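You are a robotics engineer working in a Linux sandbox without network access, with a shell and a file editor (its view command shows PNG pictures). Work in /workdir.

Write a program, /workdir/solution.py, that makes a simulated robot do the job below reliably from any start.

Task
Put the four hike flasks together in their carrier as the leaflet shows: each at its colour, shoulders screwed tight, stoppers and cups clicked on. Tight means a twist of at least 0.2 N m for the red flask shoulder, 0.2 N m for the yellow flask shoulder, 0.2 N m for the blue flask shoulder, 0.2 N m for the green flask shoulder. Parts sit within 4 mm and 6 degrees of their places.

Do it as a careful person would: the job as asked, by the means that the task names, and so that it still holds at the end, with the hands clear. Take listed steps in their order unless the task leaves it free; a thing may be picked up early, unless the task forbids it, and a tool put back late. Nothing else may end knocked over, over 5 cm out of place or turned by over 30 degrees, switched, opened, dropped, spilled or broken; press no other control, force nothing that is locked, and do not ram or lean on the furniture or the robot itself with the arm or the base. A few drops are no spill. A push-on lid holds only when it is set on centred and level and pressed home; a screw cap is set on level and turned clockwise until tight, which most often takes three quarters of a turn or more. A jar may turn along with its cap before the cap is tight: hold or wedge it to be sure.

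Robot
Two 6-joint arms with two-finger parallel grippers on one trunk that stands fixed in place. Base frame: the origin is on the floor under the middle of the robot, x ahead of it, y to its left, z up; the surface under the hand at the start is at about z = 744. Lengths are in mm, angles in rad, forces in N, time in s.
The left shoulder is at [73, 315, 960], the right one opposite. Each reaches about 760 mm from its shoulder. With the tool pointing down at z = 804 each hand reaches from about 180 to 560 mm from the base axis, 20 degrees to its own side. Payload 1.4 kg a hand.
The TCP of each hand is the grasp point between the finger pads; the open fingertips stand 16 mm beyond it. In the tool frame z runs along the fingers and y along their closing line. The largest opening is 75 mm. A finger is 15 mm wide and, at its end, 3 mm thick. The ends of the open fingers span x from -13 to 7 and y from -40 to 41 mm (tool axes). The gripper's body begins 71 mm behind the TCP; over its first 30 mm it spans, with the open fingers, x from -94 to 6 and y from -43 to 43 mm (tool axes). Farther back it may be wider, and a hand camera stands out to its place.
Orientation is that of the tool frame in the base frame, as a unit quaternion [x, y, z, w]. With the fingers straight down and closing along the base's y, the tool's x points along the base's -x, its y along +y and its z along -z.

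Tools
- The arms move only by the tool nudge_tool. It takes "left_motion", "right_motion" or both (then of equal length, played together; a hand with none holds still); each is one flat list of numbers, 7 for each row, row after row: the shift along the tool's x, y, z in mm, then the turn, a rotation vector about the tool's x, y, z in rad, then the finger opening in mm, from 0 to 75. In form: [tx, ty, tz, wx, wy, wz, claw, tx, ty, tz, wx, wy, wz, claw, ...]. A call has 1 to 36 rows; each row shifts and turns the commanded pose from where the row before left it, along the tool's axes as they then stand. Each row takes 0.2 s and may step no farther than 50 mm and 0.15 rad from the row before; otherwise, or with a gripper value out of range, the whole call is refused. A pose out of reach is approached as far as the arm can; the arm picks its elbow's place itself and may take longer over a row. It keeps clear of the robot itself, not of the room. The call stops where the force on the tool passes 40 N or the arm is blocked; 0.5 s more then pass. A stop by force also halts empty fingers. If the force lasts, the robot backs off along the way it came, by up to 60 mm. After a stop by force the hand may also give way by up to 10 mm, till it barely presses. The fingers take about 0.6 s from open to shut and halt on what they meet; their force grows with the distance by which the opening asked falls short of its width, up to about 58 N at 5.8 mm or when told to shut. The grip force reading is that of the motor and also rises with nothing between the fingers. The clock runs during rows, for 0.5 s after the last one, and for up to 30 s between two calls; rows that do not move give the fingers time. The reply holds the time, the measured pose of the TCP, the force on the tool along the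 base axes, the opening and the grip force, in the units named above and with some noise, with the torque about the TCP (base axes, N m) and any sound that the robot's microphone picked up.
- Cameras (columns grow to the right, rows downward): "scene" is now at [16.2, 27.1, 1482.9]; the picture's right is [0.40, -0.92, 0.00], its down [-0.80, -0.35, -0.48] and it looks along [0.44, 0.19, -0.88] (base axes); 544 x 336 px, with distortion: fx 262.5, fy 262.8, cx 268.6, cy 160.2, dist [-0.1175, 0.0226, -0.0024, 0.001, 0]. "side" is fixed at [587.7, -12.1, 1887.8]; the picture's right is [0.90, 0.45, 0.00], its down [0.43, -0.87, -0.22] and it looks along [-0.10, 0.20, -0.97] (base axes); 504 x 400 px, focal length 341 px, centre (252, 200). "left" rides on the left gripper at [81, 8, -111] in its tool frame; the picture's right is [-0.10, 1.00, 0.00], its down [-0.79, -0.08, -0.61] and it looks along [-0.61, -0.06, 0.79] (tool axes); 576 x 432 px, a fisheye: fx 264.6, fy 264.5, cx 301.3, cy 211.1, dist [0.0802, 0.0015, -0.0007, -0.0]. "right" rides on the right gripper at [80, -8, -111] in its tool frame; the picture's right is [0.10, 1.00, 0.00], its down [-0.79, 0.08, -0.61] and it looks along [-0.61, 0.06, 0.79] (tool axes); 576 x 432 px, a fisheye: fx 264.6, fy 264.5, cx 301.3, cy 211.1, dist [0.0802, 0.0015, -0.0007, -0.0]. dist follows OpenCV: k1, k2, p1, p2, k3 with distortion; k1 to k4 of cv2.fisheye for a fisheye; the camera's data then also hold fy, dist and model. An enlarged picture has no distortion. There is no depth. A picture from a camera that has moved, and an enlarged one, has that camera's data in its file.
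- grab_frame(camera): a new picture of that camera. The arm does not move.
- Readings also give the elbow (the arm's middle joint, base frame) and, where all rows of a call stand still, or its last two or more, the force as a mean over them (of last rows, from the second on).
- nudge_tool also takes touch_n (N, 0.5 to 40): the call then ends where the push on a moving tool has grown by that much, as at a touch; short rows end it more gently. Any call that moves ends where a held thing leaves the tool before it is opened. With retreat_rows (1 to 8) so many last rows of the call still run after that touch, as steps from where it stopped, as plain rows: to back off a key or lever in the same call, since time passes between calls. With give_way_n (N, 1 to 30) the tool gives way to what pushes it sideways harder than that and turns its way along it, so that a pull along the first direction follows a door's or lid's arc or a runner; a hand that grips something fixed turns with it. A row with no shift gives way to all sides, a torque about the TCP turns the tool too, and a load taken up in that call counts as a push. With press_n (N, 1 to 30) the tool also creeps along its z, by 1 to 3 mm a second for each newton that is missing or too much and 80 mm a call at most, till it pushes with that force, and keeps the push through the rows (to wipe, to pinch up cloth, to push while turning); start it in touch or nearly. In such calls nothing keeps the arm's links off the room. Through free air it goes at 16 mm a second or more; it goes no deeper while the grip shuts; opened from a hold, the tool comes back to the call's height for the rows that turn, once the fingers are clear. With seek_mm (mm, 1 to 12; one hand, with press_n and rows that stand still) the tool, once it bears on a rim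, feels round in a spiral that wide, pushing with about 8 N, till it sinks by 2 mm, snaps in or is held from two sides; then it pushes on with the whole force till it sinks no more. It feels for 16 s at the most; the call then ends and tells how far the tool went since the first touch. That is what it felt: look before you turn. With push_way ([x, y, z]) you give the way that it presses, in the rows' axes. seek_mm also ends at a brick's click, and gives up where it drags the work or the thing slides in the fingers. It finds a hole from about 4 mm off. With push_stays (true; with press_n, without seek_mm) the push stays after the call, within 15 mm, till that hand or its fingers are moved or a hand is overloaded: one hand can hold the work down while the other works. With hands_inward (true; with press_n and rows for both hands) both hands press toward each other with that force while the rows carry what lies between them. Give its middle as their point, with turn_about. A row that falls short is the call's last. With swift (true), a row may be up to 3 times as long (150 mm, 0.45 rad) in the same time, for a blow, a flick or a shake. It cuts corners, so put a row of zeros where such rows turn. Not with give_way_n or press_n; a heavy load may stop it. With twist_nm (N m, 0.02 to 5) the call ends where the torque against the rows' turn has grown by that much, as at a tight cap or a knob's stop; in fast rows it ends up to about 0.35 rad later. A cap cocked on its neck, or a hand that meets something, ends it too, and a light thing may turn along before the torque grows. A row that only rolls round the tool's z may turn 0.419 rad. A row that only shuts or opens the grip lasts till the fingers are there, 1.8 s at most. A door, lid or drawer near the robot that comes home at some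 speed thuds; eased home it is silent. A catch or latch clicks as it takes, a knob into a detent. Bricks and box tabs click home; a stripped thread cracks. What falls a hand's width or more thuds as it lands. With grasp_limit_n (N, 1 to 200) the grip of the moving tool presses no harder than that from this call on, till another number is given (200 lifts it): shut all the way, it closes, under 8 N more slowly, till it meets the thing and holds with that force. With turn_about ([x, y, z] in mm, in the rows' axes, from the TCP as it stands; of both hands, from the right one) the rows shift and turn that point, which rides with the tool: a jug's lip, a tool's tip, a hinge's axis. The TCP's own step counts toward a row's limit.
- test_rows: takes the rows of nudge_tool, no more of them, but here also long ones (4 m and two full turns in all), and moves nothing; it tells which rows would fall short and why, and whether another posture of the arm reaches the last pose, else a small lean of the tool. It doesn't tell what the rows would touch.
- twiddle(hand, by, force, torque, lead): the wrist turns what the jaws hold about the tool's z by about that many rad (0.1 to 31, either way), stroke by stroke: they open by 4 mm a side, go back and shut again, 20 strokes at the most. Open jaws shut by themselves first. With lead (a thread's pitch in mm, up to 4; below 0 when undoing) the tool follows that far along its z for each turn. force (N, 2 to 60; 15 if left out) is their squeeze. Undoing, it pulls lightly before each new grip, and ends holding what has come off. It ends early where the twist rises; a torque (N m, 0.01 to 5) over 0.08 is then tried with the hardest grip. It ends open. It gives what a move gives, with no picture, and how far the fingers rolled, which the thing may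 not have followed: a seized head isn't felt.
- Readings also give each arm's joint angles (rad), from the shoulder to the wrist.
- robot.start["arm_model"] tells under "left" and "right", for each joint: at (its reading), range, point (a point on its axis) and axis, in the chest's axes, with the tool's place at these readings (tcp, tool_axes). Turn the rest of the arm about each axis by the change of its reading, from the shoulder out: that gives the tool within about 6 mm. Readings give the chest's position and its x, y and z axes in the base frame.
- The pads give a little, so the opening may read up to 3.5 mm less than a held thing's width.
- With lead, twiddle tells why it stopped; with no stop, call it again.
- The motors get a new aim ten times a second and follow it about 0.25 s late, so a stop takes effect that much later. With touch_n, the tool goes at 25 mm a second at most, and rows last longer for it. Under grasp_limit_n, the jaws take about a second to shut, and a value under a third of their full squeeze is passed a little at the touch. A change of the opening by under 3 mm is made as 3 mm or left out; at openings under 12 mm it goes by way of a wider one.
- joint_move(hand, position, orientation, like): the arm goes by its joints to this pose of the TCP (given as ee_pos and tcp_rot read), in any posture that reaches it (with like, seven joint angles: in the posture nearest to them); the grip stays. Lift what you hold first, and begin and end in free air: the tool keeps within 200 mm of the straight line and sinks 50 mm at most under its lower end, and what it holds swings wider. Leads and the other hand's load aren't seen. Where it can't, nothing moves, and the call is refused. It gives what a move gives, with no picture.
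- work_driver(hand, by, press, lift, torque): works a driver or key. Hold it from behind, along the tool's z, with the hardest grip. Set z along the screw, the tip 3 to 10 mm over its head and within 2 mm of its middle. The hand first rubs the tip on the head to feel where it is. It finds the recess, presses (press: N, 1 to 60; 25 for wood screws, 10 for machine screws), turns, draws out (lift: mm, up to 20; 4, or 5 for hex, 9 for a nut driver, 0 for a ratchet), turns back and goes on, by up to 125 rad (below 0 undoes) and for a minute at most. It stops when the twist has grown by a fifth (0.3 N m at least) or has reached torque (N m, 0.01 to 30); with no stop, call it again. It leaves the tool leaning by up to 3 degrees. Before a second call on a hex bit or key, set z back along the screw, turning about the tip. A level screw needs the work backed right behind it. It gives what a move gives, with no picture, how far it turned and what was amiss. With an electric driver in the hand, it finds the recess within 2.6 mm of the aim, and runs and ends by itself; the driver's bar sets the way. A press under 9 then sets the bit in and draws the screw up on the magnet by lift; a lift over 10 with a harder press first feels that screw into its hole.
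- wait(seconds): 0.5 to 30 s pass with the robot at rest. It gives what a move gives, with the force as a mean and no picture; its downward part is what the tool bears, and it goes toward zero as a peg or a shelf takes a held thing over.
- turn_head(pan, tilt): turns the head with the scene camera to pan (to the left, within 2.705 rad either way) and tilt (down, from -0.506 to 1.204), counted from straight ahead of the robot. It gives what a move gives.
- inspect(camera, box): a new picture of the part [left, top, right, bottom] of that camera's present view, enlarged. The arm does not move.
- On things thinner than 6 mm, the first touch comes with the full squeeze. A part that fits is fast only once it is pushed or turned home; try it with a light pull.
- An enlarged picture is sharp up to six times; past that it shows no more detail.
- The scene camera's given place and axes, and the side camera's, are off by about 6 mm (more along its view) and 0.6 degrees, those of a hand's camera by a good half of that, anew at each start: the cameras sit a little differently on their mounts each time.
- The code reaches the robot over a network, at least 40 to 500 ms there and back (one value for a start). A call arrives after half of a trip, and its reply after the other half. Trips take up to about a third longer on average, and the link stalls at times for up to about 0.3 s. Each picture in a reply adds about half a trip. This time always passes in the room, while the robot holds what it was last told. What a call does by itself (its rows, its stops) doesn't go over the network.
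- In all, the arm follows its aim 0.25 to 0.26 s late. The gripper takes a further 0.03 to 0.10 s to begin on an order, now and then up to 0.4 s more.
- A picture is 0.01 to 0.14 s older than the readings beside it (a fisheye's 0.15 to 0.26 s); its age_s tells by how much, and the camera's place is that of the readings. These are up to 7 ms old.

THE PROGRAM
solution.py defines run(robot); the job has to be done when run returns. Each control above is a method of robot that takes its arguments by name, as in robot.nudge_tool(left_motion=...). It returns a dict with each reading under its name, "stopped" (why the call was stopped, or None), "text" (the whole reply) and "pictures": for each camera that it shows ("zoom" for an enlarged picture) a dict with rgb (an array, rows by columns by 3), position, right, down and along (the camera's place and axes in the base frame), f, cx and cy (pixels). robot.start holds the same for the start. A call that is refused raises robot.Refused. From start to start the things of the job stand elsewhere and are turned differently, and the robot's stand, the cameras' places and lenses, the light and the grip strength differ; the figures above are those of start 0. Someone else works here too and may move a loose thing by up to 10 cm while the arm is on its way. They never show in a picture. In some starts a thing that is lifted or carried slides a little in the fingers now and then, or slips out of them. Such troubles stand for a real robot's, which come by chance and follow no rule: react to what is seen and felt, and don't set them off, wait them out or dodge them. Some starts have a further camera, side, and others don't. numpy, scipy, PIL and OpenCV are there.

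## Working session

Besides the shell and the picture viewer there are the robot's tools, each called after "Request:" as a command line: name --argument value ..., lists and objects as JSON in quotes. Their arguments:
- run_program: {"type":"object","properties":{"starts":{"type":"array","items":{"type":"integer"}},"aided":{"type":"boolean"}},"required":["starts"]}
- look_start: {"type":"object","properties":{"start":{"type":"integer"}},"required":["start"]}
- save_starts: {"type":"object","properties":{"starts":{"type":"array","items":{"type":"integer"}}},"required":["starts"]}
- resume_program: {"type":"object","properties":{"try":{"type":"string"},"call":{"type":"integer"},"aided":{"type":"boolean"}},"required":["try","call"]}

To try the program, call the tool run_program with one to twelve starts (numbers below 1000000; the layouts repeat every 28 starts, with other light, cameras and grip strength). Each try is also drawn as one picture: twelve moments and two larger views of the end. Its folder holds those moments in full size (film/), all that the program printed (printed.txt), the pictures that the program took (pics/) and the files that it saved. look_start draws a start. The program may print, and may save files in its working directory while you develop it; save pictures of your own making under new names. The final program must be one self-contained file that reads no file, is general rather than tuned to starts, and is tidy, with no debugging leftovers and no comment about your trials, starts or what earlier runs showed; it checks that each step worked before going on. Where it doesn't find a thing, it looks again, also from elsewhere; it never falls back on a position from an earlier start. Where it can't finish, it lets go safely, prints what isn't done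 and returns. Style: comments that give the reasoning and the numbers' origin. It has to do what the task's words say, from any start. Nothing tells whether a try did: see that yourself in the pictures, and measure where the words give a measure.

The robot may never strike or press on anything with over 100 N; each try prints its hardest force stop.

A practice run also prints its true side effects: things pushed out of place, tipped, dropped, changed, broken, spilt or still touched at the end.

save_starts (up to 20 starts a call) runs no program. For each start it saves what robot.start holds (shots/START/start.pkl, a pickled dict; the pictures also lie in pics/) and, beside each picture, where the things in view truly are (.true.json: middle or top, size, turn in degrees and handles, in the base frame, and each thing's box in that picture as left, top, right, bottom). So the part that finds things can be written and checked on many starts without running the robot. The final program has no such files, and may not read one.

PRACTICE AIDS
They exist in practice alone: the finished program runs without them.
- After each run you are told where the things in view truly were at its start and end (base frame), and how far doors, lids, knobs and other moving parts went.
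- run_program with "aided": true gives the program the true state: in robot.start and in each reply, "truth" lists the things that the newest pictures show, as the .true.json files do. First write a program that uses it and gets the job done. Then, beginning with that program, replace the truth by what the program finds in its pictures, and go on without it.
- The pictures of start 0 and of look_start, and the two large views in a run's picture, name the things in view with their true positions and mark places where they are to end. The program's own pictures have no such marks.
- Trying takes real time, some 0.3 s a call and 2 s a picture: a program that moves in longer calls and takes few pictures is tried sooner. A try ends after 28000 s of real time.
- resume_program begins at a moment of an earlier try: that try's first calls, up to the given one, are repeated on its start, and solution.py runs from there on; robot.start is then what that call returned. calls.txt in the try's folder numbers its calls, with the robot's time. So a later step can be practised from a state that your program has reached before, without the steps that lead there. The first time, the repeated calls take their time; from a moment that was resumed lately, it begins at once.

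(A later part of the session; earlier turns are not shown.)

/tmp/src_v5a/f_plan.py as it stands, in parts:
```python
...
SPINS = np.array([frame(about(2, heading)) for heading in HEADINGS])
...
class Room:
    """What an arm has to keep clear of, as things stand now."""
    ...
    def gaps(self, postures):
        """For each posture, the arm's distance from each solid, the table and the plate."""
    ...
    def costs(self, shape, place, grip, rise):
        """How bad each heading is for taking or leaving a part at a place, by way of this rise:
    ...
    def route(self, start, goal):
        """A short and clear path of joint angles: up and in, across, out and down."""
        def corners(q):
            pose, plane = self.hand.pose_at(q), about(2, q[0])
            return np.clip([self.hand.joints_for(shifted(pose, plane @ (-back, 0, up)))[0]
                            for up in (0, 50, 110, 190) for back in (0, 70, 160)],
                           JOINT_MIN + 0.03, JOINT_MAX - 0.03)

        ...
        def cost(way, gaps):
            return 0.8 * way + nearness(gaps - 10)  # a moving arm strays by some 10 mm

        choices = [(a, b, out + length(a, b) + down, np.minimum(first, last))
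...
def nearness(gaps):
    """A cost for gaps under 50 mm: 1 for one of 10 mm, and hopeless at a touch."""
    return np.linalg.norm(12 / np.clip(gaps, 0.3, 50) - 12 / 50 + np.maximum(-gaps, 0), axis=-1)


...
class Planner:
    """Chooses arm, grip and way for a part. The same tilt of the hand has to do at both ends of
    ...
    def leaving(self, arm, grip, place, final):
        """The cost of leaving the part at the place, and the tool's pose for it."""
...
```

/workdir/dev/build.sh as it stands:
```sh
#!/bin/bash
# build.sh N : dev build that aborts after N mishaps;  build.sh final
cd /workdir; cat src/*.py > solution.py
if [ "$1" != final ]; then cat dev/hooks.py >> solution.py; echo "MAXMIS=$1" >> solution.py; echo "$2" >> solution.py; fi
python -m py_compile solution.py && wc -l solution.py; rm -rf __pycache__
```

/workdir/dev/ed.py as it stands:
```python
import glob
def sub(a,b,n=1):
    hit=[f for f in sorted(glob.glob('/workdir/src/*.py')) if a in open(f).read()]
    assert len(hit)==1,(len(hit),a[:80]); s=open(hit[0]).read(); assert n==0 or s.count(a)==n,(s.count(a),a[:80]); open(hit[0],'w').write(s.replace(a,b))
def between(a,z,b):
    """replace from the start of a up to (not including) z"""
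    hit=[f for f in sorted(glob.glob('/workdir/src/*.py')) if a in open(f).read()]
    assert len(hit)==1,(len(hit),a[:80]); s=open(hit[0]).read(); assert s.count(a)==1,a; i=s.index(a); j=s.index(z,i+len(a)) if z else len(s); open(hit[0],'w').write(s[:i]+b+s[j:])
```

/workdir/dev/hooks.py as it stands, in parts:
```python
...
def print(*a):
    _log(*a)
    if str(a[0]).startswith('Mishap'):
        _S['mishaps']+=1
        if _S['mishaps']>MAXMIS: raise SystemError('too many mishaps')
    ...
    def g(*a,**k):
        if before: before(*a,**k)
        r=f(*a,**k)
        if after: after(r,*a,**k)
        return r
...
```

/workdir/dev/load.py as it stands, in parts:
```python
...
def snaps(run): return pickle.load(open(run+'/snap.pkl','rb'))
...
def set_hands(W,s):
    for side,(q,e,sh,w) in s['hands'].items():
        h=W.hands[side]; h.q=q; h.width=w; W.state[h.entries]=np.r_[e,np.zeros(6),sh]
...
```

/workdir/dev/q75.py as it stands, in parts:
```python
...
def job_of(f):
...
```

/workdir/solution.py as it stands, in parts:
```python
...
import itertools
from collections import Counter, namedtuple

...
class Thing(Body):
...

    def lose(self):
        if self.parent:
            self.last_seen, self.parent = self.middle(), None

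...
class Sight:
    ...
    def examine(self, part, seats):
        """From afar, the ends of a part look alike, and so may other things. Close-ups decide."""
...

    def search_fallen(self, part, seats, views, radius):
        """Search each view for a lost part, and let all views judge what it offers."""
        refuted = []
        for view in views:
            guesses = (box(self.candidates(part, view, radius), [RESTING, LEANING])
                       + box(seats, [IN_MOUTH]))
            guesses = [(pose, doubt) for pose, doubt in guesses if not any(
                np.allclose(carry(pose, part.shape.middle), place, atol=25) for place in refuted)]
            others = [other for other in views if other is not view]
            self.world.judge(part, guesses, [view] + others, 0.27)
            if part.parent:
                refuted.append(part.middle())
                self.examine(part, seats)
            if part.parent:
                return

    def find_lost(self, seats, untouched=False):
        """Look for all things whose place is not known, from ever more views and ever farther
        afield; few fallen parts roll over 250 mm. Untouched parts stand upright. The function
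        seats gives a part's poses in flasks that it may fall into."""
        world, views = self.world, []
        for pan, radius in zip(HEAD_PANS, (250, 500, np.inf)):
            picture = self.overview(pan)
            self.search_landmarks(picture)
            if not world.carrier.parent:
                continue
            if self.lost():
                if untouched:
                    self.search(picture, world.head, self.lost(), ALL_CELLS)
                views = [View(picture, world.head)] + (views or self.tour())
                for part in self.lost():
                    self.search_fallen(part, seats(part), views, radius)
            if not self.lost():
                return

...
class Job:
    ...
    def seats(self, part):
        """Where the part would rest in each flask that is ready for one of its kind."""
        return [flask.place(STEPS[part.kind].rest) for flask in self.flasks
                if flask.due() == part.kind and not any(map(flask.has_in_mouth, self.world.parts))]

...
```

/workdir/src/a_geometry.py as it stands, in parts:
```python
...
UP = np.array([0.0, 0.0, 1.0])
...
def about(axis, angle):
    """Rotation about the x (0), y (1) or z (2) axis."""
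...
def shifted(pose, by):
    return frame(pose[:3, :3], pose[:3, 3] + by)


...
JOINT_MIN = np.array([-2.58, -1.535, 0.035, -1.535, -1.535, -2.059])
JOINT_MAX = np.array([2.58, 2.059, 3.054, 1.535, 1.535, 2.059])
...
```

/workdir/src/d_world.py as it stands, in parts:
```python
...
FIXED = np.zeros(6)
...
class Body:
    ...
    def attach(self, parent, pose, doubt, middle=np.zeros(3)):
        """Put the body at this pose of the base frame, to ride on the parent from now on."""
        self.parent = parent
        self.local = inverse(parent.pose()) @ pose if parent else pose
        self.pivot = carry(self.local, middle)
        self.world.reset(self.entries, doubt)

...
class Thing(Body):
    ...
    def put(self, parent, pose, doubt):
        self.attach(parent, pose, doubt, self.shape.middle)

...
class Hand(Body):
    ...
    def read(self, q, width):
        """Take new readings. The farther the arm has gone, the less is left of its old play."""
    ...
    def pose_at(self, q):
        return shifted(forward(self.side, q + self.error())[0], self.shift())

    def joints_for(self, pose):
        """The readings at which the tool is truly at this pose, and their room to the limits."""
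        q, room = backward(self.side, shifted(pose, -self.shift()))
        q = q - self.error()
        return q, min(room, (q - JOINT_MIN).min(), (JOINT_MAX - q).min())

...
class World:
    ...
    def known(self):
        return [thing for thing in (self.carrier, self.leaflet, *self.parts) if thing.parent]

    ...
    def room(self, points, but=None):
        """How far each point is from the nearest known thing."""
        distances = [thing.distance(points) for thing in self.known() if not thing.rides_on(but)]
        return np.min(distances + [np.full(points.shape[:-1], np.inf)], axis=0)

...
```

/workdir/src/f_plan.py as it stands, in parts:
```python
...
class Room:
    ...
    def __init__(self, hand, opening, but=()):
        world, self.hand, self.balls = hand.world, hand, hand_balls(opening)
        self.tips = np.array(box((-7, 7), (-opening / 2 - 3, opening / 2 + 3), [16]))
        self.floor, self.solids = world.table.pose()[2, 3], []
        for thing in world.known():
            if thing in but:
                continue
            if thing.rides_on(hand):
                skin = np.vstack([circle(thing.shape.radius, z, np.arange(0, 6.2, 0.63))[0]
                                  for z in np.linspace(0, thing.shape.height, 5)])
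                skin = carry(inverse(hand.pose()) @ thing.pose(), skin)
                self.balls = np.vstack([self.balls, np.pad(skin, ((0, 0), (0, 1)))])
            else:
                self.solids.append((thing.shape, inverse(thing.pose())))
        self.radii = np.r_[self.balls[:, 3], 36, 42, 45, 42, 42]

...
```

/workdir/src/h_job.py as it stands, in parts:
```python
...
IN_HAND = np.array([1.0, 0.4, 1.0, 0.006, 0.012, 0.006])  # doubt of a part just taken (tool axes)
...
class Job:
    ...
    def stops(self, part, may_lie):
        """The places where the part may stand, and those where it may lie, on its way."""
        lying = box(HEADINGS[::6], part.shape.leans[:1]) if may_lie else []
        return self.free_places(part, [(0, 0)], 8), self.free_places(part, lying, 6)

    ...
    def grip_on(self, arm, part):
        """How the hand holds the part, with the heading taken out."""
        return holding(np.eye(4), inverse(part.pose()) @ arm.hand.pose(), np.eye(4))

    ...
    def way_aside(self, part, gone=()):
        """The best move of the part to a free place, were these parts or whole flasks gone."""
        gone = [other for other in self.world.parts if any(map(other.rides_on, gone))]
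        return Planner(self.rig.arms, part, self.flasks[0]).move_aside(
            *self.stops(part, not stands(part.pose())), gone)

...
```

```bash
cd /workdir; tail -n +16 runs/073_start24/log.txt | cut -c1-170 | head -90
```

```text
60/2019 DIG stopper est[393. -92. 755.]  tilt 0.0
60/2019 MOVE green case -> [350.  -25.  739.7] right tilt 0.6 cost 7.2 real 112
65/2032   look 10/10 green case est[499. -93. 809.] err[-2.7 -3.   0. ] tilt 0.2/0
66/2036   settle x1 [-1.9 -0.3 -4.2] [-1. -5. -4. -1. -2. -2.]
68/2042   settle x1 [-0.3 -0.7 -1.7] [-0. -9. -2. -4. -2.  0.]
69/2042   look 8/8 green case est[499. -94. 809.] err[-3.2 -3.8 -0.1] tilt 0.3/0
70/2045   closed 59.4 pad in part [-1.  -1.2 95.5] green case est[499. -93. 809.] err[-3.5 -3.4 -0.1] tilt 0.5/0
71/2048   TRUE MOVE (6, 'flask liner') [503.0, -90.0, 824.0] -> [495.0, -94.0, 879.0] 2
73/2052   TRUE MOVE (6, 'flask liner') [495.0, -94.0, 878.0] -> [347.0, -30.0, 843.0] 2
74/2052   look 8/10 green case:0.97 green case est[343. -32. 827.] err[-3.1 -1.  -0.7] tilt 1.7/2
75/2055   TRUE MOVE (6, 'flask liner') [347.0, -30.0, 843.0] -> [348.0, -30.0, 828.0] 2
76/2058   TRUE MOVE (6, 'flask liner') [348.0, -30.0, 828.0] -> [347.0, -29.0, 823.0] 2
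77/2062   TRUE MOVE (6, 'flask liner') [347.0, -29.0, 823.0] -> [352.0, -24.0, 827.0] 1
77/2062   settle x2 [-0.9 -0.  -1.7] [  0. -16.  -6. -26.   1.  -2.]
78/2062   look 8/9 green case:0.90 green case est[349. -26. 810.] err[-3.4 -0.5 -1. ] tilt 0.6/1
79/2066   settle x1 [-0.9 -0.5  0.2] [ -1. -13.  -8. -28.  -1.   0.]
80/2066   look 9/10 green case:0.89 green case est[348. -26. 814.] err[-3.7 -1.2 -0.4] tilt 0.6/1
81/2070   settle x1 [-0.4  0.1 -0. ] [ -1. -13.  -9. -29.   1.  -0.]
82/2070   look 9/10 green case:0.92 green case est[349. -25. 812.] err[-3.7 -1.8  0.4] tilt 0.2/0
82/2070   lined case TRUE rel well [-166.  -172.     3.4] tilt 0
83/2076   TRUE MOVE (6, 'flask liner') [353.0, -23.0, 828.0] -> [357.0, -21.0, 818.0] 1
87/2082   look 10/11 green case est[355. -22. 802.] err[-3.4 -1.   0.4] tilt 0.0/0
87/2082 MOVE blue case -> [ 470.  -205.   739.7] right tilt 0.6 cost 7.2 real 183
90/2087   look 9/10 blue case est[506. -13. 809.] err[-2.1 -1.6  0. ] tilt 0.2/0
92/2095   settle x2 [0.5 0.2 1.9] [ 0. -1. -7.  3. -1. -0.]
94/2101   settle x1 [ 0.  -0.5 -1.7] [ 1. -7. -1. -3. -2.  3.]
95/2101   look 7/7 blue case est[505. -14. 809.] err[-3.1 -3.1  0. ] tilt 0.2/0
96/2104   closed 59.2 pad in part [ 0.4  0.5 95. ] blue case est[505. -14. 809.] err[-3.7 -3.  -0.1] tilt 0.2/0
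97/2107   TRUE MOVE (2, 'flask liner') [509.0, -12.0, 824.0] -> [500.0, -17.0, 873.0] 3
97/2107   TRUE MOVE (15, 'blue flask shoulder') [509.0, -11.0, 880.0] -> [503.0, -15.0, 928.0] 3
99/2111   TRUE MOVE (2, 'flask liner') [500.0, -17.0, 873.0] -> [463.0, -203.0, 847.0] 2
99/2111   TRUE MOVE (15, 'blue flask shoulder') [503.0, -15.0, 928.0] -> [466.0, -202.0, 902.0] 2
100/2111   look 7/9 blue case:0.97 blue case est[ 459. -205.  831.] err[-4.5 -2.7  0.3] tilt 1.7/2
101/2114   TRUE MOVE (2, 'flask liner') [464.0, -203.0, 847.0] -> [465.0, -204.0, 826.0] 2
101/2114   TRUE MOVE (15, 'blue flask shoulder') [466.0, -202.0, 902.0] -> [468.0, -203.0, 881.0] 2
102/2117   TRUE MOVE (2, 'flask liner') [465.0, -204.0, 826.0] -> [465.0, -204.0, 820.0] 2
102/2117   TRUE MOVE (15, 'blue flask shoulder') [468.0, -203.0, 881.0] -> [467.0, -204.0, 875.0] 2
103/2121   TRUE MOVE (2, 'flask liner') [465.0, -204.0, 820.0] -> [471.0, -203.0, 825.0] 1
103/2121   TRUE MOVE (15, 'blue flask shoulder') [467.0, -204.0, 875.0] -> [473.0, -203.0, 880.0] 1
104/2124   settle x3 [-0.7 -0.7 -1.4] [ -1. -17. -10. -25.  -0.   1.]
105/2124   look 8/9 blue case:0.89 blue case est[ 468. -206.  810.] err[-5.  -3.3  0.3] tilt 0.2/0
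106/2129   TRUE MOVE (2, 'flask liner') [473.0, -204.0, 826.0] -> [476.0, -203.0, 829.0] 1
106/2129   TRUE MOVE (15, 'blue flask shoulder') [474.0, -203.0, 881.0] -> [477.0, -203.0, 884.0] 1
106/2129   settle x1 [0.9 0.  1.1] [ -1. -16.  -6. -28.  -1.   2.]
107/2129   look 9/9 blue case:0.92 blue case est[ 471. -206.  814.] err[-5.  -2.6  1.2] tilt 0.2/1
107/2129   lined case TRUE rel well [ -43.  -352.     4.4] tilt 1
108/2134   TRUE MOVE (2, 'flask liner') [476.0, -203.0, 829.0] -> [478.0, -203.0, 818.0] 0
108/2134   TRUE MOVE (15, 'blue flask shoulder') [477.0, -203.0, 884.0] -> [478.0, -203.0, 873.0] 1
112/2140   look 8/8 blue case est[ 475. -205.  802.] err[-3.9 -2.7  0.4] tilt 0.0/0
112/2140 MOVE stopper -> [ 320.  -250.   739.6] right tilt 0.1 cost 2.6 real 252
115/2147   look 8/9 stopper est[393. -91. 755.]  tilt 0.0
117/2155   settle x2 [0.9 0.  1.4] [ 1. -2. -6. -1. -2. -0.]
119/2160   settle x1 [-0.1  1.  -0.6] [-1. -2. -7.  3. -3. -1.]
120/2160   look 6/6 stopper est[393. -91. 755.]  tilt 0.0
121/2163   closed 31.0 pad in part [-0.9  0.2 25.9] stopper est[394. -89. 755.]  tilt 0.1
125/2171   look 5/5 stopper:0.68 stopper est[ 320. -249.  789.]  tilt 0.1
127/2177   settle x1 [0.1 0.1 0.4] [-1. -1. -7.  2. -3. -2.]
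128/2177   look 4/5 stopper:0.67 stopper est[ 320. -250.  764.]  tilt 0.5
128/2177   lined stopper 
133/2187   look 5/6 stopper est[ 322. -250.  755.]  tilt 0.0
133/2187 MOVE green case -> green right tilt 0.5 cost 7.3 real 290
136/2194   look 12/12 green case est[355. -22. 802.] err[-3.3 -1.3  0.5] tilt 0.0/0
137/2198   settle x1 [-0.1  0.1 -1. ] [-1. -5. -5.  0.  0.  2.]
139/2204   settle x1 [0.5 0.9 1.1] [-2. -5. -1. -1. -2. -0.]
140/2204   look 10/10 green case est[355. -23. 803.] err[-3.2 -1.5  0.5] tilt 0.0/0
141/2206   closed 58.7 pad in part [ 0.9  0.5 98.9] green case est[354. -22. 803.] err[-3.5 -1.8  0.5] tilt 0.1/0
142/2209   TRUE MOVE (6, 'flask liner') [359.0, -20.0, 817.0] -> [352.0, -27.0, 843.0] 2
142/2209 Mishap: the green case sits awkwardly in the fingers.
144/2212   TRUE MOVE (6, 'flask liner') [352.0, -27.0, 842.0] -> [378.0, -57.0, 847.0] 2
145/2212   look 7/8 green case:0.95 green case est[374. -60. 833.] err[-2.1 -1.9  1.4] tilt 1.8/2
146/2215   TRUE MOVE (6, 'flask liner') [378.0, -57.0, 847.0] -> [376.0, -58.0, 824.0] 2
147/2218   TRUE MOVE (6, 'flask liner') [376.0, -58.0, 824.0] -> [376.0, -59.0, 819.0] 2
148/2222   TRUE MOVE (6, 'flask liner') [376.0, -59.0, 819.0] -> [382.0, -55.0, 824.0] 1
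149/2226   settle x3 [ 0.2 -1.2 -0.9] [  1. -14. -11. -20.  -2.   2.]
150/2226   look 7/9 green case:0.93 green case est[380. -57. 811.] err[-2.5 -2.5  2.1] tilt 0.4/0
151/2230   settle x1 [-0.3 -0.6 -1.3] [  1. -15. -13. -18.  -3.   2.]
152/2230   look 7/9 green case:0.93 green case est[380. -56. 811.] err[-3.1 -2.   1.3] tilt 0.2/0
152/2230   lined case TRUE rel well [-119.6   37.4    1.4] tilt 0
153/2235   TRUE MOVE (6, 'flask liner') [384.0, -54.0, 825.0] -> [388.0, -50.0, 818.0] 1
157/2241   look 9/10 green case est[385. -53. 803.] err[-2.7 -2.5  0.5] tilt 0.0/0
171/2253   look 19/22 green case est[384. -52. 802.] err[-3.9 -2.3  0.1] tilt 0.0/0
171/2253 MOVE green case -> green right tilt 0.5 cost 7.4 real 371
174/2264   look 11/12 green case est[383. -52. 802.] err[-5.1 -1.8  0.1] tilt 0.0/0
176/2272   settle x2 [0.5 0.6 1.2] [-1. -2. -3. -2. -2.  1.]
178/2278   settle x1 [0.1 1.2 0.7] [-3. -3.  0. -4. -2.  1.]
179/2278   look 11/11 green case est[383. -52. 802.] err[-4.8 -2.1  0.1] tilt 0.0/0
180/2280   closed 59.2 pad in part [-0.9 -0.2 98.5] green case est[383. -50. 802.] err[-5.3 -2.2  0.1] tilt 0.1/0
181/2282   TRUE MOVE (6, 'flask liner') [389.0, -49.0, 817.0] -> [382.0, -55.0, 841.0] 2
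181/2282 Mishap: the green case sits awkwardly in the fingers.
183/2287   TRUE MOVE (6, 'flask liner') [382.0, -55.0, 841.0] -> [350.0, -31.0, 841.0] 2
```

```bash
cd /workdir; python - <<'E'
exec(open('dev/ed.py').read())
sub('''            if thing in but:
''','''            if any(map(thing.rides_on, but)):
''')
sub('''        gone = [other for other in self.world.parts if any(map(other.rides_on, gone))]
''','')
E
dev/build.sh 5 "prefilled(3); force_dig('green','blue'); drop_behind('cup',1,70); MAXREAL=2400"
```

```text
2384 solution.py
```

Request:
resume_program --try "058_start24" --call 715 --aided true

```text
start 24: the program ran to its end; ended at 3262 s after 581 calls; force stops 0; side effects: flask cup green is still touched; picture: runs/074_start24/film.png
truly, at the start (base frame, mm): flask carrier middle [501.0, 29.0, 759.0], turned -94.0 degrees; red flask case middle [611.0, 545.0, 802.0], turned -100.0 degrees; flask liner middle [547.0, -309.0, 812.0], turned -155.0 degrees; yellow flask case middle [603.0, 440.0, 802.0], turned 117.0 degrees; flask liner middle [496.0, -190.0, 812.0], turned 163.0 degrees; blue flask case middle [551.0, 298.0, 802.0], turned 159.0 degrees; flask liner middle [443.0, -395.0, 812.0], turned 128.0 degrees; green flask case middle [620.0, 27.0, 802.0], turned 174.0 degrees; flask liner middle [643.0, -263.0, 812.0], turned 114.0 degrees; red flask shoulder middle [443.0, 341.0, 759.0], turned -55.0 degrees; flask stopper middle [442.0, 244.0, 754.0], turned -84.0 degrees; red flask cup middle [318.0, -377.0, 763.0], turned -23.0 degrees; yellow flask shoulder middle [349.0, 152.0, 759.0], turned -95.0 degrees; flask stopper middle [409.0, 26.0, 754.0], turned -81.0 degrees; yellow flask cup middle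 [384.0, -189.0, 763.0], turned -106.0 degrees; blue flask shoulder middle [327.0, 425.0, 759.0], turned 18.0 degrees
truly, at the end (base frame, mm): flask carrier middle [500.0, 29.0, 759.0], turned -94.0 degrees; red flask case middle [519.0, 149.0, 809.0], turned -25.0 degrees; flask liner middle [506.0, -12.0, 824.0], turned 143.0 degrees; yellow flask case middle [513.0, 69.0, 809.0], turned -158.0 degrees; flask liner middle [519.0, 150.0, 824.0], turned -37.0 degrees; blue flask case middle [506.0, -11.0, 809.0], turned 17.0 degrees; flask liner middle [500.0, -92.0, 824.0], turned 41.0 degrees; green flask case middle [501.0, -92.0, 809.0], turned 49.0 degrees; flask liner middle [513.0, 69.0, 824.0], turned -53.0 degrees; red flask shoulder middle [519.0, 149.0, 880.0], turned 83.0 degrees; flask stopper middle [506.0, -12.0, 899.0], turned -97.0 degrees; red flask cup middle [318.0, -377.0, 763.0], turned -23.0 degrees; yellow flask shoulder middle [513.0, 69.0, 880.0], turned 90.0 degrees; flask stopper middle [513.0, 69.0, 899.0], turned -106.0 degrees; yellow flask cup middle [384.0, -189.0, 763.0], turned -106.0 degrees; blue flask shoulder middle [506.0, -11.0, 880.0], turned 175.0 degrees
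too many mishaps
[4, 4, 4, 4] mishaps 6 real 1673 cpu 135 MB 807 1 1 2
```

```bash
cd /workdir; grep -E 'Mishap|^[0-9/]* MOVE|DONE|FREE|FORCED|DIG|in way|TEXT' runs/074_start24/log.txt | cut -c1-190; grep -A70 -E 'FREE [0-9]+ [0-9] green cup|FREE [0-9]+ 1[0-4] green cup' runs/074_start24/log.txt | cut -c1-200 | head -60
```

```text
60/2019 DIG stopper est[395. -91. 755.]  tilt 0.0
60/2019 MOVE green case -> [ 470.  -205.   739.7] right tilt 0.6 cost 1.0 real 110
85/2078 MOVE blue case -> [350.  -25.  739.7] right tilt 0.6 cost 1.0 real 183
108/2132 MOVE stopper -> [ 320.  -250.   739.7] right tilt 0.1 cost 2.6 real 248
130/2184 MOVE green case -> green right tilt 0.5 cost 0.6 real 293
159/2252 DONE green case TRUE rel well [0.  0.  0.4] tilt 0
159/2252 MOVE blue case -> blue right tilt 0.4 cost 2.7 real 390
188/2322 Mishap: the blue case does not sit right.
202/2335 MOVE blue case -> blue left tilt 0.5 cost 4.3 real 502
232/2415 DONE blue case TRUE rel well [0.  0.  0.4] tilt 0
232/2415 MOVE stopper -> green right tilt 0.4 cost 1.3 real 646
265/2514 Mishap: the stopper did not click.
279/2525 MOVE stopper -> green right tilt 0.5 cost 1.4 real 819
290/2558   TEXT nudge_tool ['heard: snap']
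294/2564 DONE stopper 
294/2564 MOVE stopper -> blue left tilt 0.5 cost 1.9 real 869
325/2657 Mishap: the stopper did not click.
340/2674 MOVE stopper -> blue left tilt 0.5 cost 2.2 real 1053
351/2710   TEXT nudge_tool ['heard: snap']
355/2716 DONE stopper TRUE rel well [  0.    0.  137.9] tilt 0
355/2716 MOVE stopper -> yellow left tilt 0.5 cost 2.2 real 1101
376/2772   TEXT nudge_tool ['heard: snap']
380/2777 DONE stopper TRUE rel well [  0.    0.  137.9] tilt 0
380/2777 MOVE stopper -> red left tilt 0.6 cost 2.5 real 1194
410/2867 Mishap: the stopper did not click.
425/2883 MOVE stopper -> red left tilt 0.4 cost 1.4 real 1358
437/2921   TEXT nudge_tool ['heard: snap']
441/2926 DONE stopper 
441/2926 MOVE green cup -> green right tilt 0.5 cost 1.7 real 1407
456/2972   FORCED DROP green cup [566.6 -91.6 985.7]
457/2974   TEXT nudge_tool ['heard: thud']
457/2974 Mishap: dropped it.
516/3091   FREE 52 15 green cup est[ 672. -100.  760.]  tilt 179.1 5.54/178 3.22/6 2.39/90
569/3206   FREE 30 7 green cup est[ 673. -100.  759.]  tilt 179.5 3.28/179 1.85/0 0.67/91
569/3206 MOVE green cup -> [338.3  55.3 766.2] right tilt 0.9 cost 19.7 real 1643
580/3262 Mishap: the right arm has no clear way.
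569/3206   FREE 30 7 green cup est[ 673. -100.  759.]  tilt 179.5 3.28/179 1.85/0 0.67/91
569/3206 MOVE green cup -> [338.3  55.3 766.2] right tilt 0.9 cost 19.7 real 1643
574/3247   look 2/3 green cup est[ 672. -100.  758.]  tilt 179.4
575/3251   settle x1 [ 0.8 -0.6  1.7] [ 0. -2. -1. -2.  0.  1.]
577/3257   settle x1 [-0.3 -0.2  0.7] [ 0.  1. -3. -2. -3. -0.]
578/3257   look 2/2 green cup est[ 670. -103.  758.]  tilt 179.3
579/3260   closed 58.7 pad in part [-0.2  0.3 14.6] green cup est[ 669. -101.  758.]  tilt 179.2
580/3262 Mishap: the right arm has no clear way.
```

```bash
cd /workdir; cat > dev/q87.py <<'E'
__name__='x'; exec(open('dev/q75.py').read())
j=job_of('runs/074_start24/state0569.pkl'); W=j.world; s=snaps('runs/074_start24')[-1]; set_hands(W,s)
h=W.hands['right']; part=W.parts[-1]; print(part, h.q, h.pose())
part.attach(h,s['things'][-1][0],IN_HAND); h.q=h.joints_for(shifted(h.pose(),35*UP))[0]; h.width=59; arm=j.rig.arms[0]; arm.opening=0
print(h.q); room=Room(h,59); names=[str(t) for t in W.known() if t is not part]+['table','plate']
def worst(g): return names[g.argmin()],round(g.min(),1)
print(worst(room.gaps([h.q])[0]))
pose,plane=h.pose(),about(2,h.q[0])
for up in (0,50,110,190):
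  for back in (0,70,160):
    q,r=h.joints_for(shifted(pose,plane@(-back,0,up))); q=np.clip(q,JOINT_MIN+.03,JOINT_MAX-.03); print(up,back,round(r,2),q,worst(room.gaps(np.linspace(h.q,q,15)).min(axis=0)))
grip=j.grip_on(arm,part)
for place in j.stops(part,True)[1]:
    c,tool=Planner([arm],part,j.flasks[3]).leaving(arm,grip,place,False)
    if c<25:
        goal=h.joints_for(shifted(tool,35*UP))[0]
        try: p=room.route(h.q,goal); r=worst(room.gaps(p).min(axis=0))
        except Mishap as e: r=e
        print(place[:3,3],round(c,1),goal,worst(room.gaps([goal])[0]),r)
E
python dev/q87.py
```

```text
green cup [ 0.25  1.12  1.16 -0.06 -0.31 -0.23] [[  -0.5    -0.58    0.64  663.52]
 [  -0.34    0.81    0.47 -106.2 ]
 [  -0.8     0.01   -0.6   771.37]
 [   0.      0.      0.      1.  ]]
[ 0.25  1.05  1.16  0.02 -0.31 -0.23]
('leaflet', np.float64(20.7))
0 0 0.26 [ 0.25  1.05  1.16  0.02 -0.31 -0.23] ('leaflet', np.float64(20.7))
0 70 0.42 [ 0.25  0.8   1.65 -0.22 -0.31 -0.23] ('green case', np.float64(5.0))
0 160 0.58 [ 0.25  0.56  2.13 -0.45 -0.31 -0.23] ('green shoulder', np.float64(-20.1))
50 0 0.24 [ 0.25  0.97  1.11  0.16 -0.31 -0.23] ('leaflet', np.float64(20.7))
50 70 0.41 [ 0.25  0.7   1.61 -0.07 -0.31 -0.23] ('green shoulder', np.float64(11.4))
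50 160 0.57 [ 0.25  0.42  2.08 -0.27 -0.31 -0.23] ('green case', np.float64(-13.7))
110 0 0.19 [ 0.25  0.91  0.97  0.35 -0.31 -0.23] ('leaflet', np.float64(20.7))
110 70 0.37 [ 0.25  0.6   1.51  0.12 -0.31 -0.23] ('leaflet', np.float64(20.7))
110 160 0.53 [ 0.25  0.29  1.98 -0.04 -0.31 -0.23] ('green shoulder', np.float64(-4.8))
190 0 0.05 [ 0.25  0.98  0.53  0.72 -0.31 -0.23] ('leaflet', np.float64(20.7))
190 70 0.3 [ 0.25  0.55  1.28  0.41 -0.31 -0.23] ('leaflet', np.float64(20.7))
190 160 0.46 [ 0.25  0.19  1.77  0.27 -0.31 -0.23] ('leaflet', np.float64(20.7))
[338.26  55.34 766.15] 2.5 [ 1.15  1.23  0.8   1.35  0.57 -0.81] ('table', np.float64(39.6)) ('stopper', np.float64(15.0))
[356.51 110.   766.15] 5.8 [ 1.12  0.73  1.87 -0.05  0.4  -2.02] ('plate', np.float64(24.4)) ('leaflet', np.float64(20.7))
[368.26 -19.66 766.15] 1.5 [ 1.    1.05  1.15  1.22  0.52 -1.02] ('carrier', np.float64(20.8)) ('stopper', np.float64(13.5))
[ 481.74 -225.34  766.15] 1.8 [-0.08  1.09  1.09  1.2  -0.59  0.82] ('yellow cup', np.float64(30.8)) ('leaflet', np.float64(20.7))
```

```bash
cd /workdir; cat >> dev/q87.py <<'E'
place=[p for p in j.stops(part,True)[1] if abs(p[0,3]-338.26)<.1][0]
c=Room(h,75,[part]).costs(part.shape,place,grip,35)
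for k in np.nonzero(c<99)[0]:
    goal=h.joints_for(shifted(place@SPINS[k]@grip,35*UP))[0]
    try: p=room.route(h.q,goal); r=worst(room.gaps(p).min(axis=0))
    except Mishap as e: r=e
    print(round(c[k],1),goal,r)
    if k==c.argmin():
      pose,plane=h.pose_at(goal),about(2,goal[0])
      for up in (0,50,110,190):
        for back in (0,70,160):
          q,r=h.joints_for(shifted(pose,plane@(-back,0,up))); q=np.clip(q,JOINT_MIN+.03,JOINT_MAX-.03); print('   ',up,back,round(r,2),q,h.pose_at(q)[:3,3],worst(room.gaps(np.linspace(goal,q,15)).min(axis=0)))
E
python dev/q87.py | tail -n +24; tail -5 runs/074_start24/calls.txt; tail -4 runs/074_start24/log.txt; python - <<'E'
exec(open('dev/load.py').read())
for s in snaps('runs/074_start24')[-3:]:
    print(s['n'],[(i,p[:3,3].round()) for i,(p,par) in enumerate(s['things']) if i in(0,1,18,19,20,21)])
E
```

```text
    0 0 0.14 [ 1.15  1.23  0.8   1.35  0.57 -0.81] [341.01  45.13 807.9 ] ('table', np.float64(39.6))
    0 70 0.35 [ 1.15  0.91  1.44  1.04  0.57 -0.81] [312.38 -18.75 807.9 ] ('blue cup', np.float64(9.5))
    0 160 0.52 [ 1.15  0.64  1.96  0.78  0.57 -0.81] [ 275.58 -100.88  807.9 ] ('blue cup', np.float64(-12.6))
    50 0 0.04 [ 1.15  1.17  0.72  1.49  0.57 -0.81] [341.01  45.13 857.9 ] ('table', np.float64(39.6))
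    50 70 0.34 [ 1.15  0.81  1.4   1.17  0.57 -0.81] [312.38 -18.75 857.9 ] ('plate', np.float64(34.9))
    50 160 0.51 [ 1.15  0.51  1.92  0.95  0.57 -0.81] [ 275.58 -100.88  857.9 ] ('plate', np.float64(-1.2))
    110 0 -0.22 [ 1.15  1.19  0.43  1.5   0.57 -0.81] [360.86  89.16 903.23] ('table', np.float64(39.6))
    110 70 0.17 [ 1.15  0.73  1.29  1.36  0.57 -0.81] [312.38 -18.75 917.9 ] ('plate', np.float64(38.3))
    110 160 0.37 [ 1.15  0.4   1.82  1.16  0.57 -0.81] [ 275.58 -100.88  917.9 ] ('plate', np.float64(17.1))
    190 0 -0.42 [ 1.15  1.1   0.34  1.5   0.57 -0.81] [366.91 102.58 970.32] ('table', np.float64(39.6))
    190 70 -0.13 [ 1.15  0.71  1.02  1.5   0.57 -0.81] [324.47   8.05 987.39] ('table', np.float64(39.6))
    190 160 0.08 [ 1.15  0.32  1.61  1.46  0.57 -0.81] [ 275.58 -100.88  997.9 ] ('table', np.float64(39.6))
3.9 [ 1.17  1.11  1.07  1.11  0.66 -0.75] ('stopper', np.float64(18.5))
1292 3253.9 s nudge_tool
1293 3257.4 s nudge_tool
1294 3257.6 s grab_frame
1295 3259.8 s nudge_tool
1296 3261.9 s nudge_tool
577/3257   settle x1 [-0.3 -0.2  0.7] [ 0.  1. -3. -2. -3. -0.]
578/3257   look 2/2 green cup est[ 670. -103.  758.]  tilt 179.3
579/3260   closed 58.7 pad in part [-0.2  0.3 14.6] green cup est[ 669. -101.  758.]  tilt 179.2
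580/3262 Mishap: the right arm has no clear way.
569 [(0, array([494.,  26., 737.])), (1, array([703., -14., 737.])), (18, array([ 310., -380.,  737.])), (19, array([ 378., -191.,  737.])), (20, array([301., -94., 737.])), (21, array([ 672., -100.,   46.]))]
574 [(0, array([495.,  27., 737.])), (1, array([703., -14., 737.])), (18, array([ 311., -381.,  737.])), (19, array([ 379., -191.,  737.])), (20, array([301., -94., 737.])), (21, array([ 672., -100.,  782.]))]
578 [(0, array([495.,  26., 738.])), (1, array([703., -15., 738.])), (18, array([ 310., -381.,  738.])), (19, array([ 379., -191.,  738.])), (20, array([301., -94., 738.])), (21, array([ 671., -103.,  781.]))]
```

```bash
cd /workdir; head -4 dev/q87.py | sed 's/; print(part, h.q, h.pose())//' > dev/q88.py; cat >> dev/q88.py <<'E'
grip=j.grip_on(arm,part); names=[str(t) for t in W.known() if t is not part]+['table','plate']
def worst(g): return names[g.argmin()],round(float(g.min()),1)
place=[p for p in j.stops(part,True)[1] if abs(p[0,3]-338.26)<.1][0]
for th,(pose,par) in zip([W.carrier,W.leaflet]+W.parts,s['things']):
    if th is not part: th.put(W.table,pose,FIXED)
goal=h.joints_for(shifted(Planner([arm],part,j.flasks[3]).leaving(arm,grip,place,False)[1],35*UP))[0]; P=h.pose()
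for d in ((0,0,0),(-8,-3,-10),(-14,-5,-15),(8,3,-10),(0,0,-25)):
    h.q=h.joints_for(shifted(P,d))[0]; room=Room(h,59)
    try: p=room.route(h.q,goal); r=worst(room.gaps(p).min(axis=0))
    except Mishap as e: r=e
    print(d,worst(room.gaps([h.q])[0]),r)
E
python dev/q88.py
```

```text
(0, 0, 0) ('leaflet', 19.5) ('stopper', 13.0)
(-8, -3, -10) ('leaflet', 21.3) the right arm has no clear way
(-14, -5, -15) ('table', 23.8) the right arm has no clear way
(8, 3, -10) ('leaflet', 7.5) ('stopper', 6.1)
(0, 0, -25) ('leaflet', 6.7) ('stopper', -1.1)
```

```bash
cd /workdir; python - <<'E'
exec(open('dev/ed.py').read())
sub('''            return 0.8 * way + nearness(gaps - 10)  # a moving arm strays by some 10 mm
''','''            # A moving arm strays by up to 10 mm, so narrower gaps are a last resort.
            return 0.8 * way + nearness(gaps - np.clip(0.9 * gaps, 0, 10))
''')
E
python dev/q88.py; sed -i 's/for up in (0, 50, 110, 190) for back/for up in (0, 50, 110, 190, 280) for back/' src/f_plan.py; python dev/q88.py
```

```text
(0, 0, 0) ('leaflet', 19.5) ('stopper', 13.0)
(-8, -3, -10) ('leaflet', 21.3) ('stopper', 9.5)
(-14, -5, -15) ('table', 23.8) ('stopper', 7.6)
(8, 3, -10) ('leaflet', 7.5) ('stopper', 6.1)
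(0, 0, -25) ('leaflet', 6.7) ('stopper', -1.1)
(0, 0, 0) ('leaflet', 19.5) ('leaflet', 19.5)
(-8, -3, -10) ('leaflet', 21.3) ('leaflet', 21.3)
(-14, -5, -15) ('table', 23.8) ('table', 23.8)
(8, 3, -10) ('leaflet', 7.5) ('leaflet', 7.5)
(0, 0, -25) ('leaflet', 6.7) ('leaflet', 6.7)
```

```bash
cd /workdir; python - <<'E'
exec(open('dev/ed.py').read())
sub('''    def search_fallen(self, part, seats, views, radius):
        """Search each view for a lost part, and let all views judge what it offers."""
        refuted = []
        for view in views:
''','''    def search_fallen(self, part, seats, views, radius, refuted):
        """Search each view for a lost part, and let all views judge what it offers. Each place
        that is examined takes a whole tour, so the list of refuted places ends at eight."""
        for view in views:
            if part.parent or len(refuted) == 8:
                return
''')
sub('''                self.examine(part, seats)
            if part.parent:
                return
''','''                self.examine(part, seats)
''')
sub('''        world, views = self.world, []
        for pan, radius''','''        world, views, refuted = self.world, [], defaultdict(list)
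        for pan, radius''')
sub('seats(part), views, radius)','seats(part), views, radius, refuted[part])')
sub('from collections import Counter, namedtuple','from collections import Counter, defaultdict, namedtuple')
sub('''    def lose(self):
''','''    def lose(self):
        """Its place is unknown from now on; the search for it begins where it is thought to be."""
''')
E
awk 'length>100{print FILENAME": "FNR}' src/*.py; dev/build.sh final; python -m pyflakes solution.py 2>&1 | head; cp solution.py /tmp/final_v5.py; rm -rf /tmp/src_v5; cp -r src /tmp/src_v5; diff /tmp/final_v4.py solution.py | grep -c '^[<>]'; grep -n -i -E 'start [0-9]|trial|debug|pickle|open\(|truth' solution.py
```

```text
2184 solution.py
python3.13: No module named pyflakes
218
```

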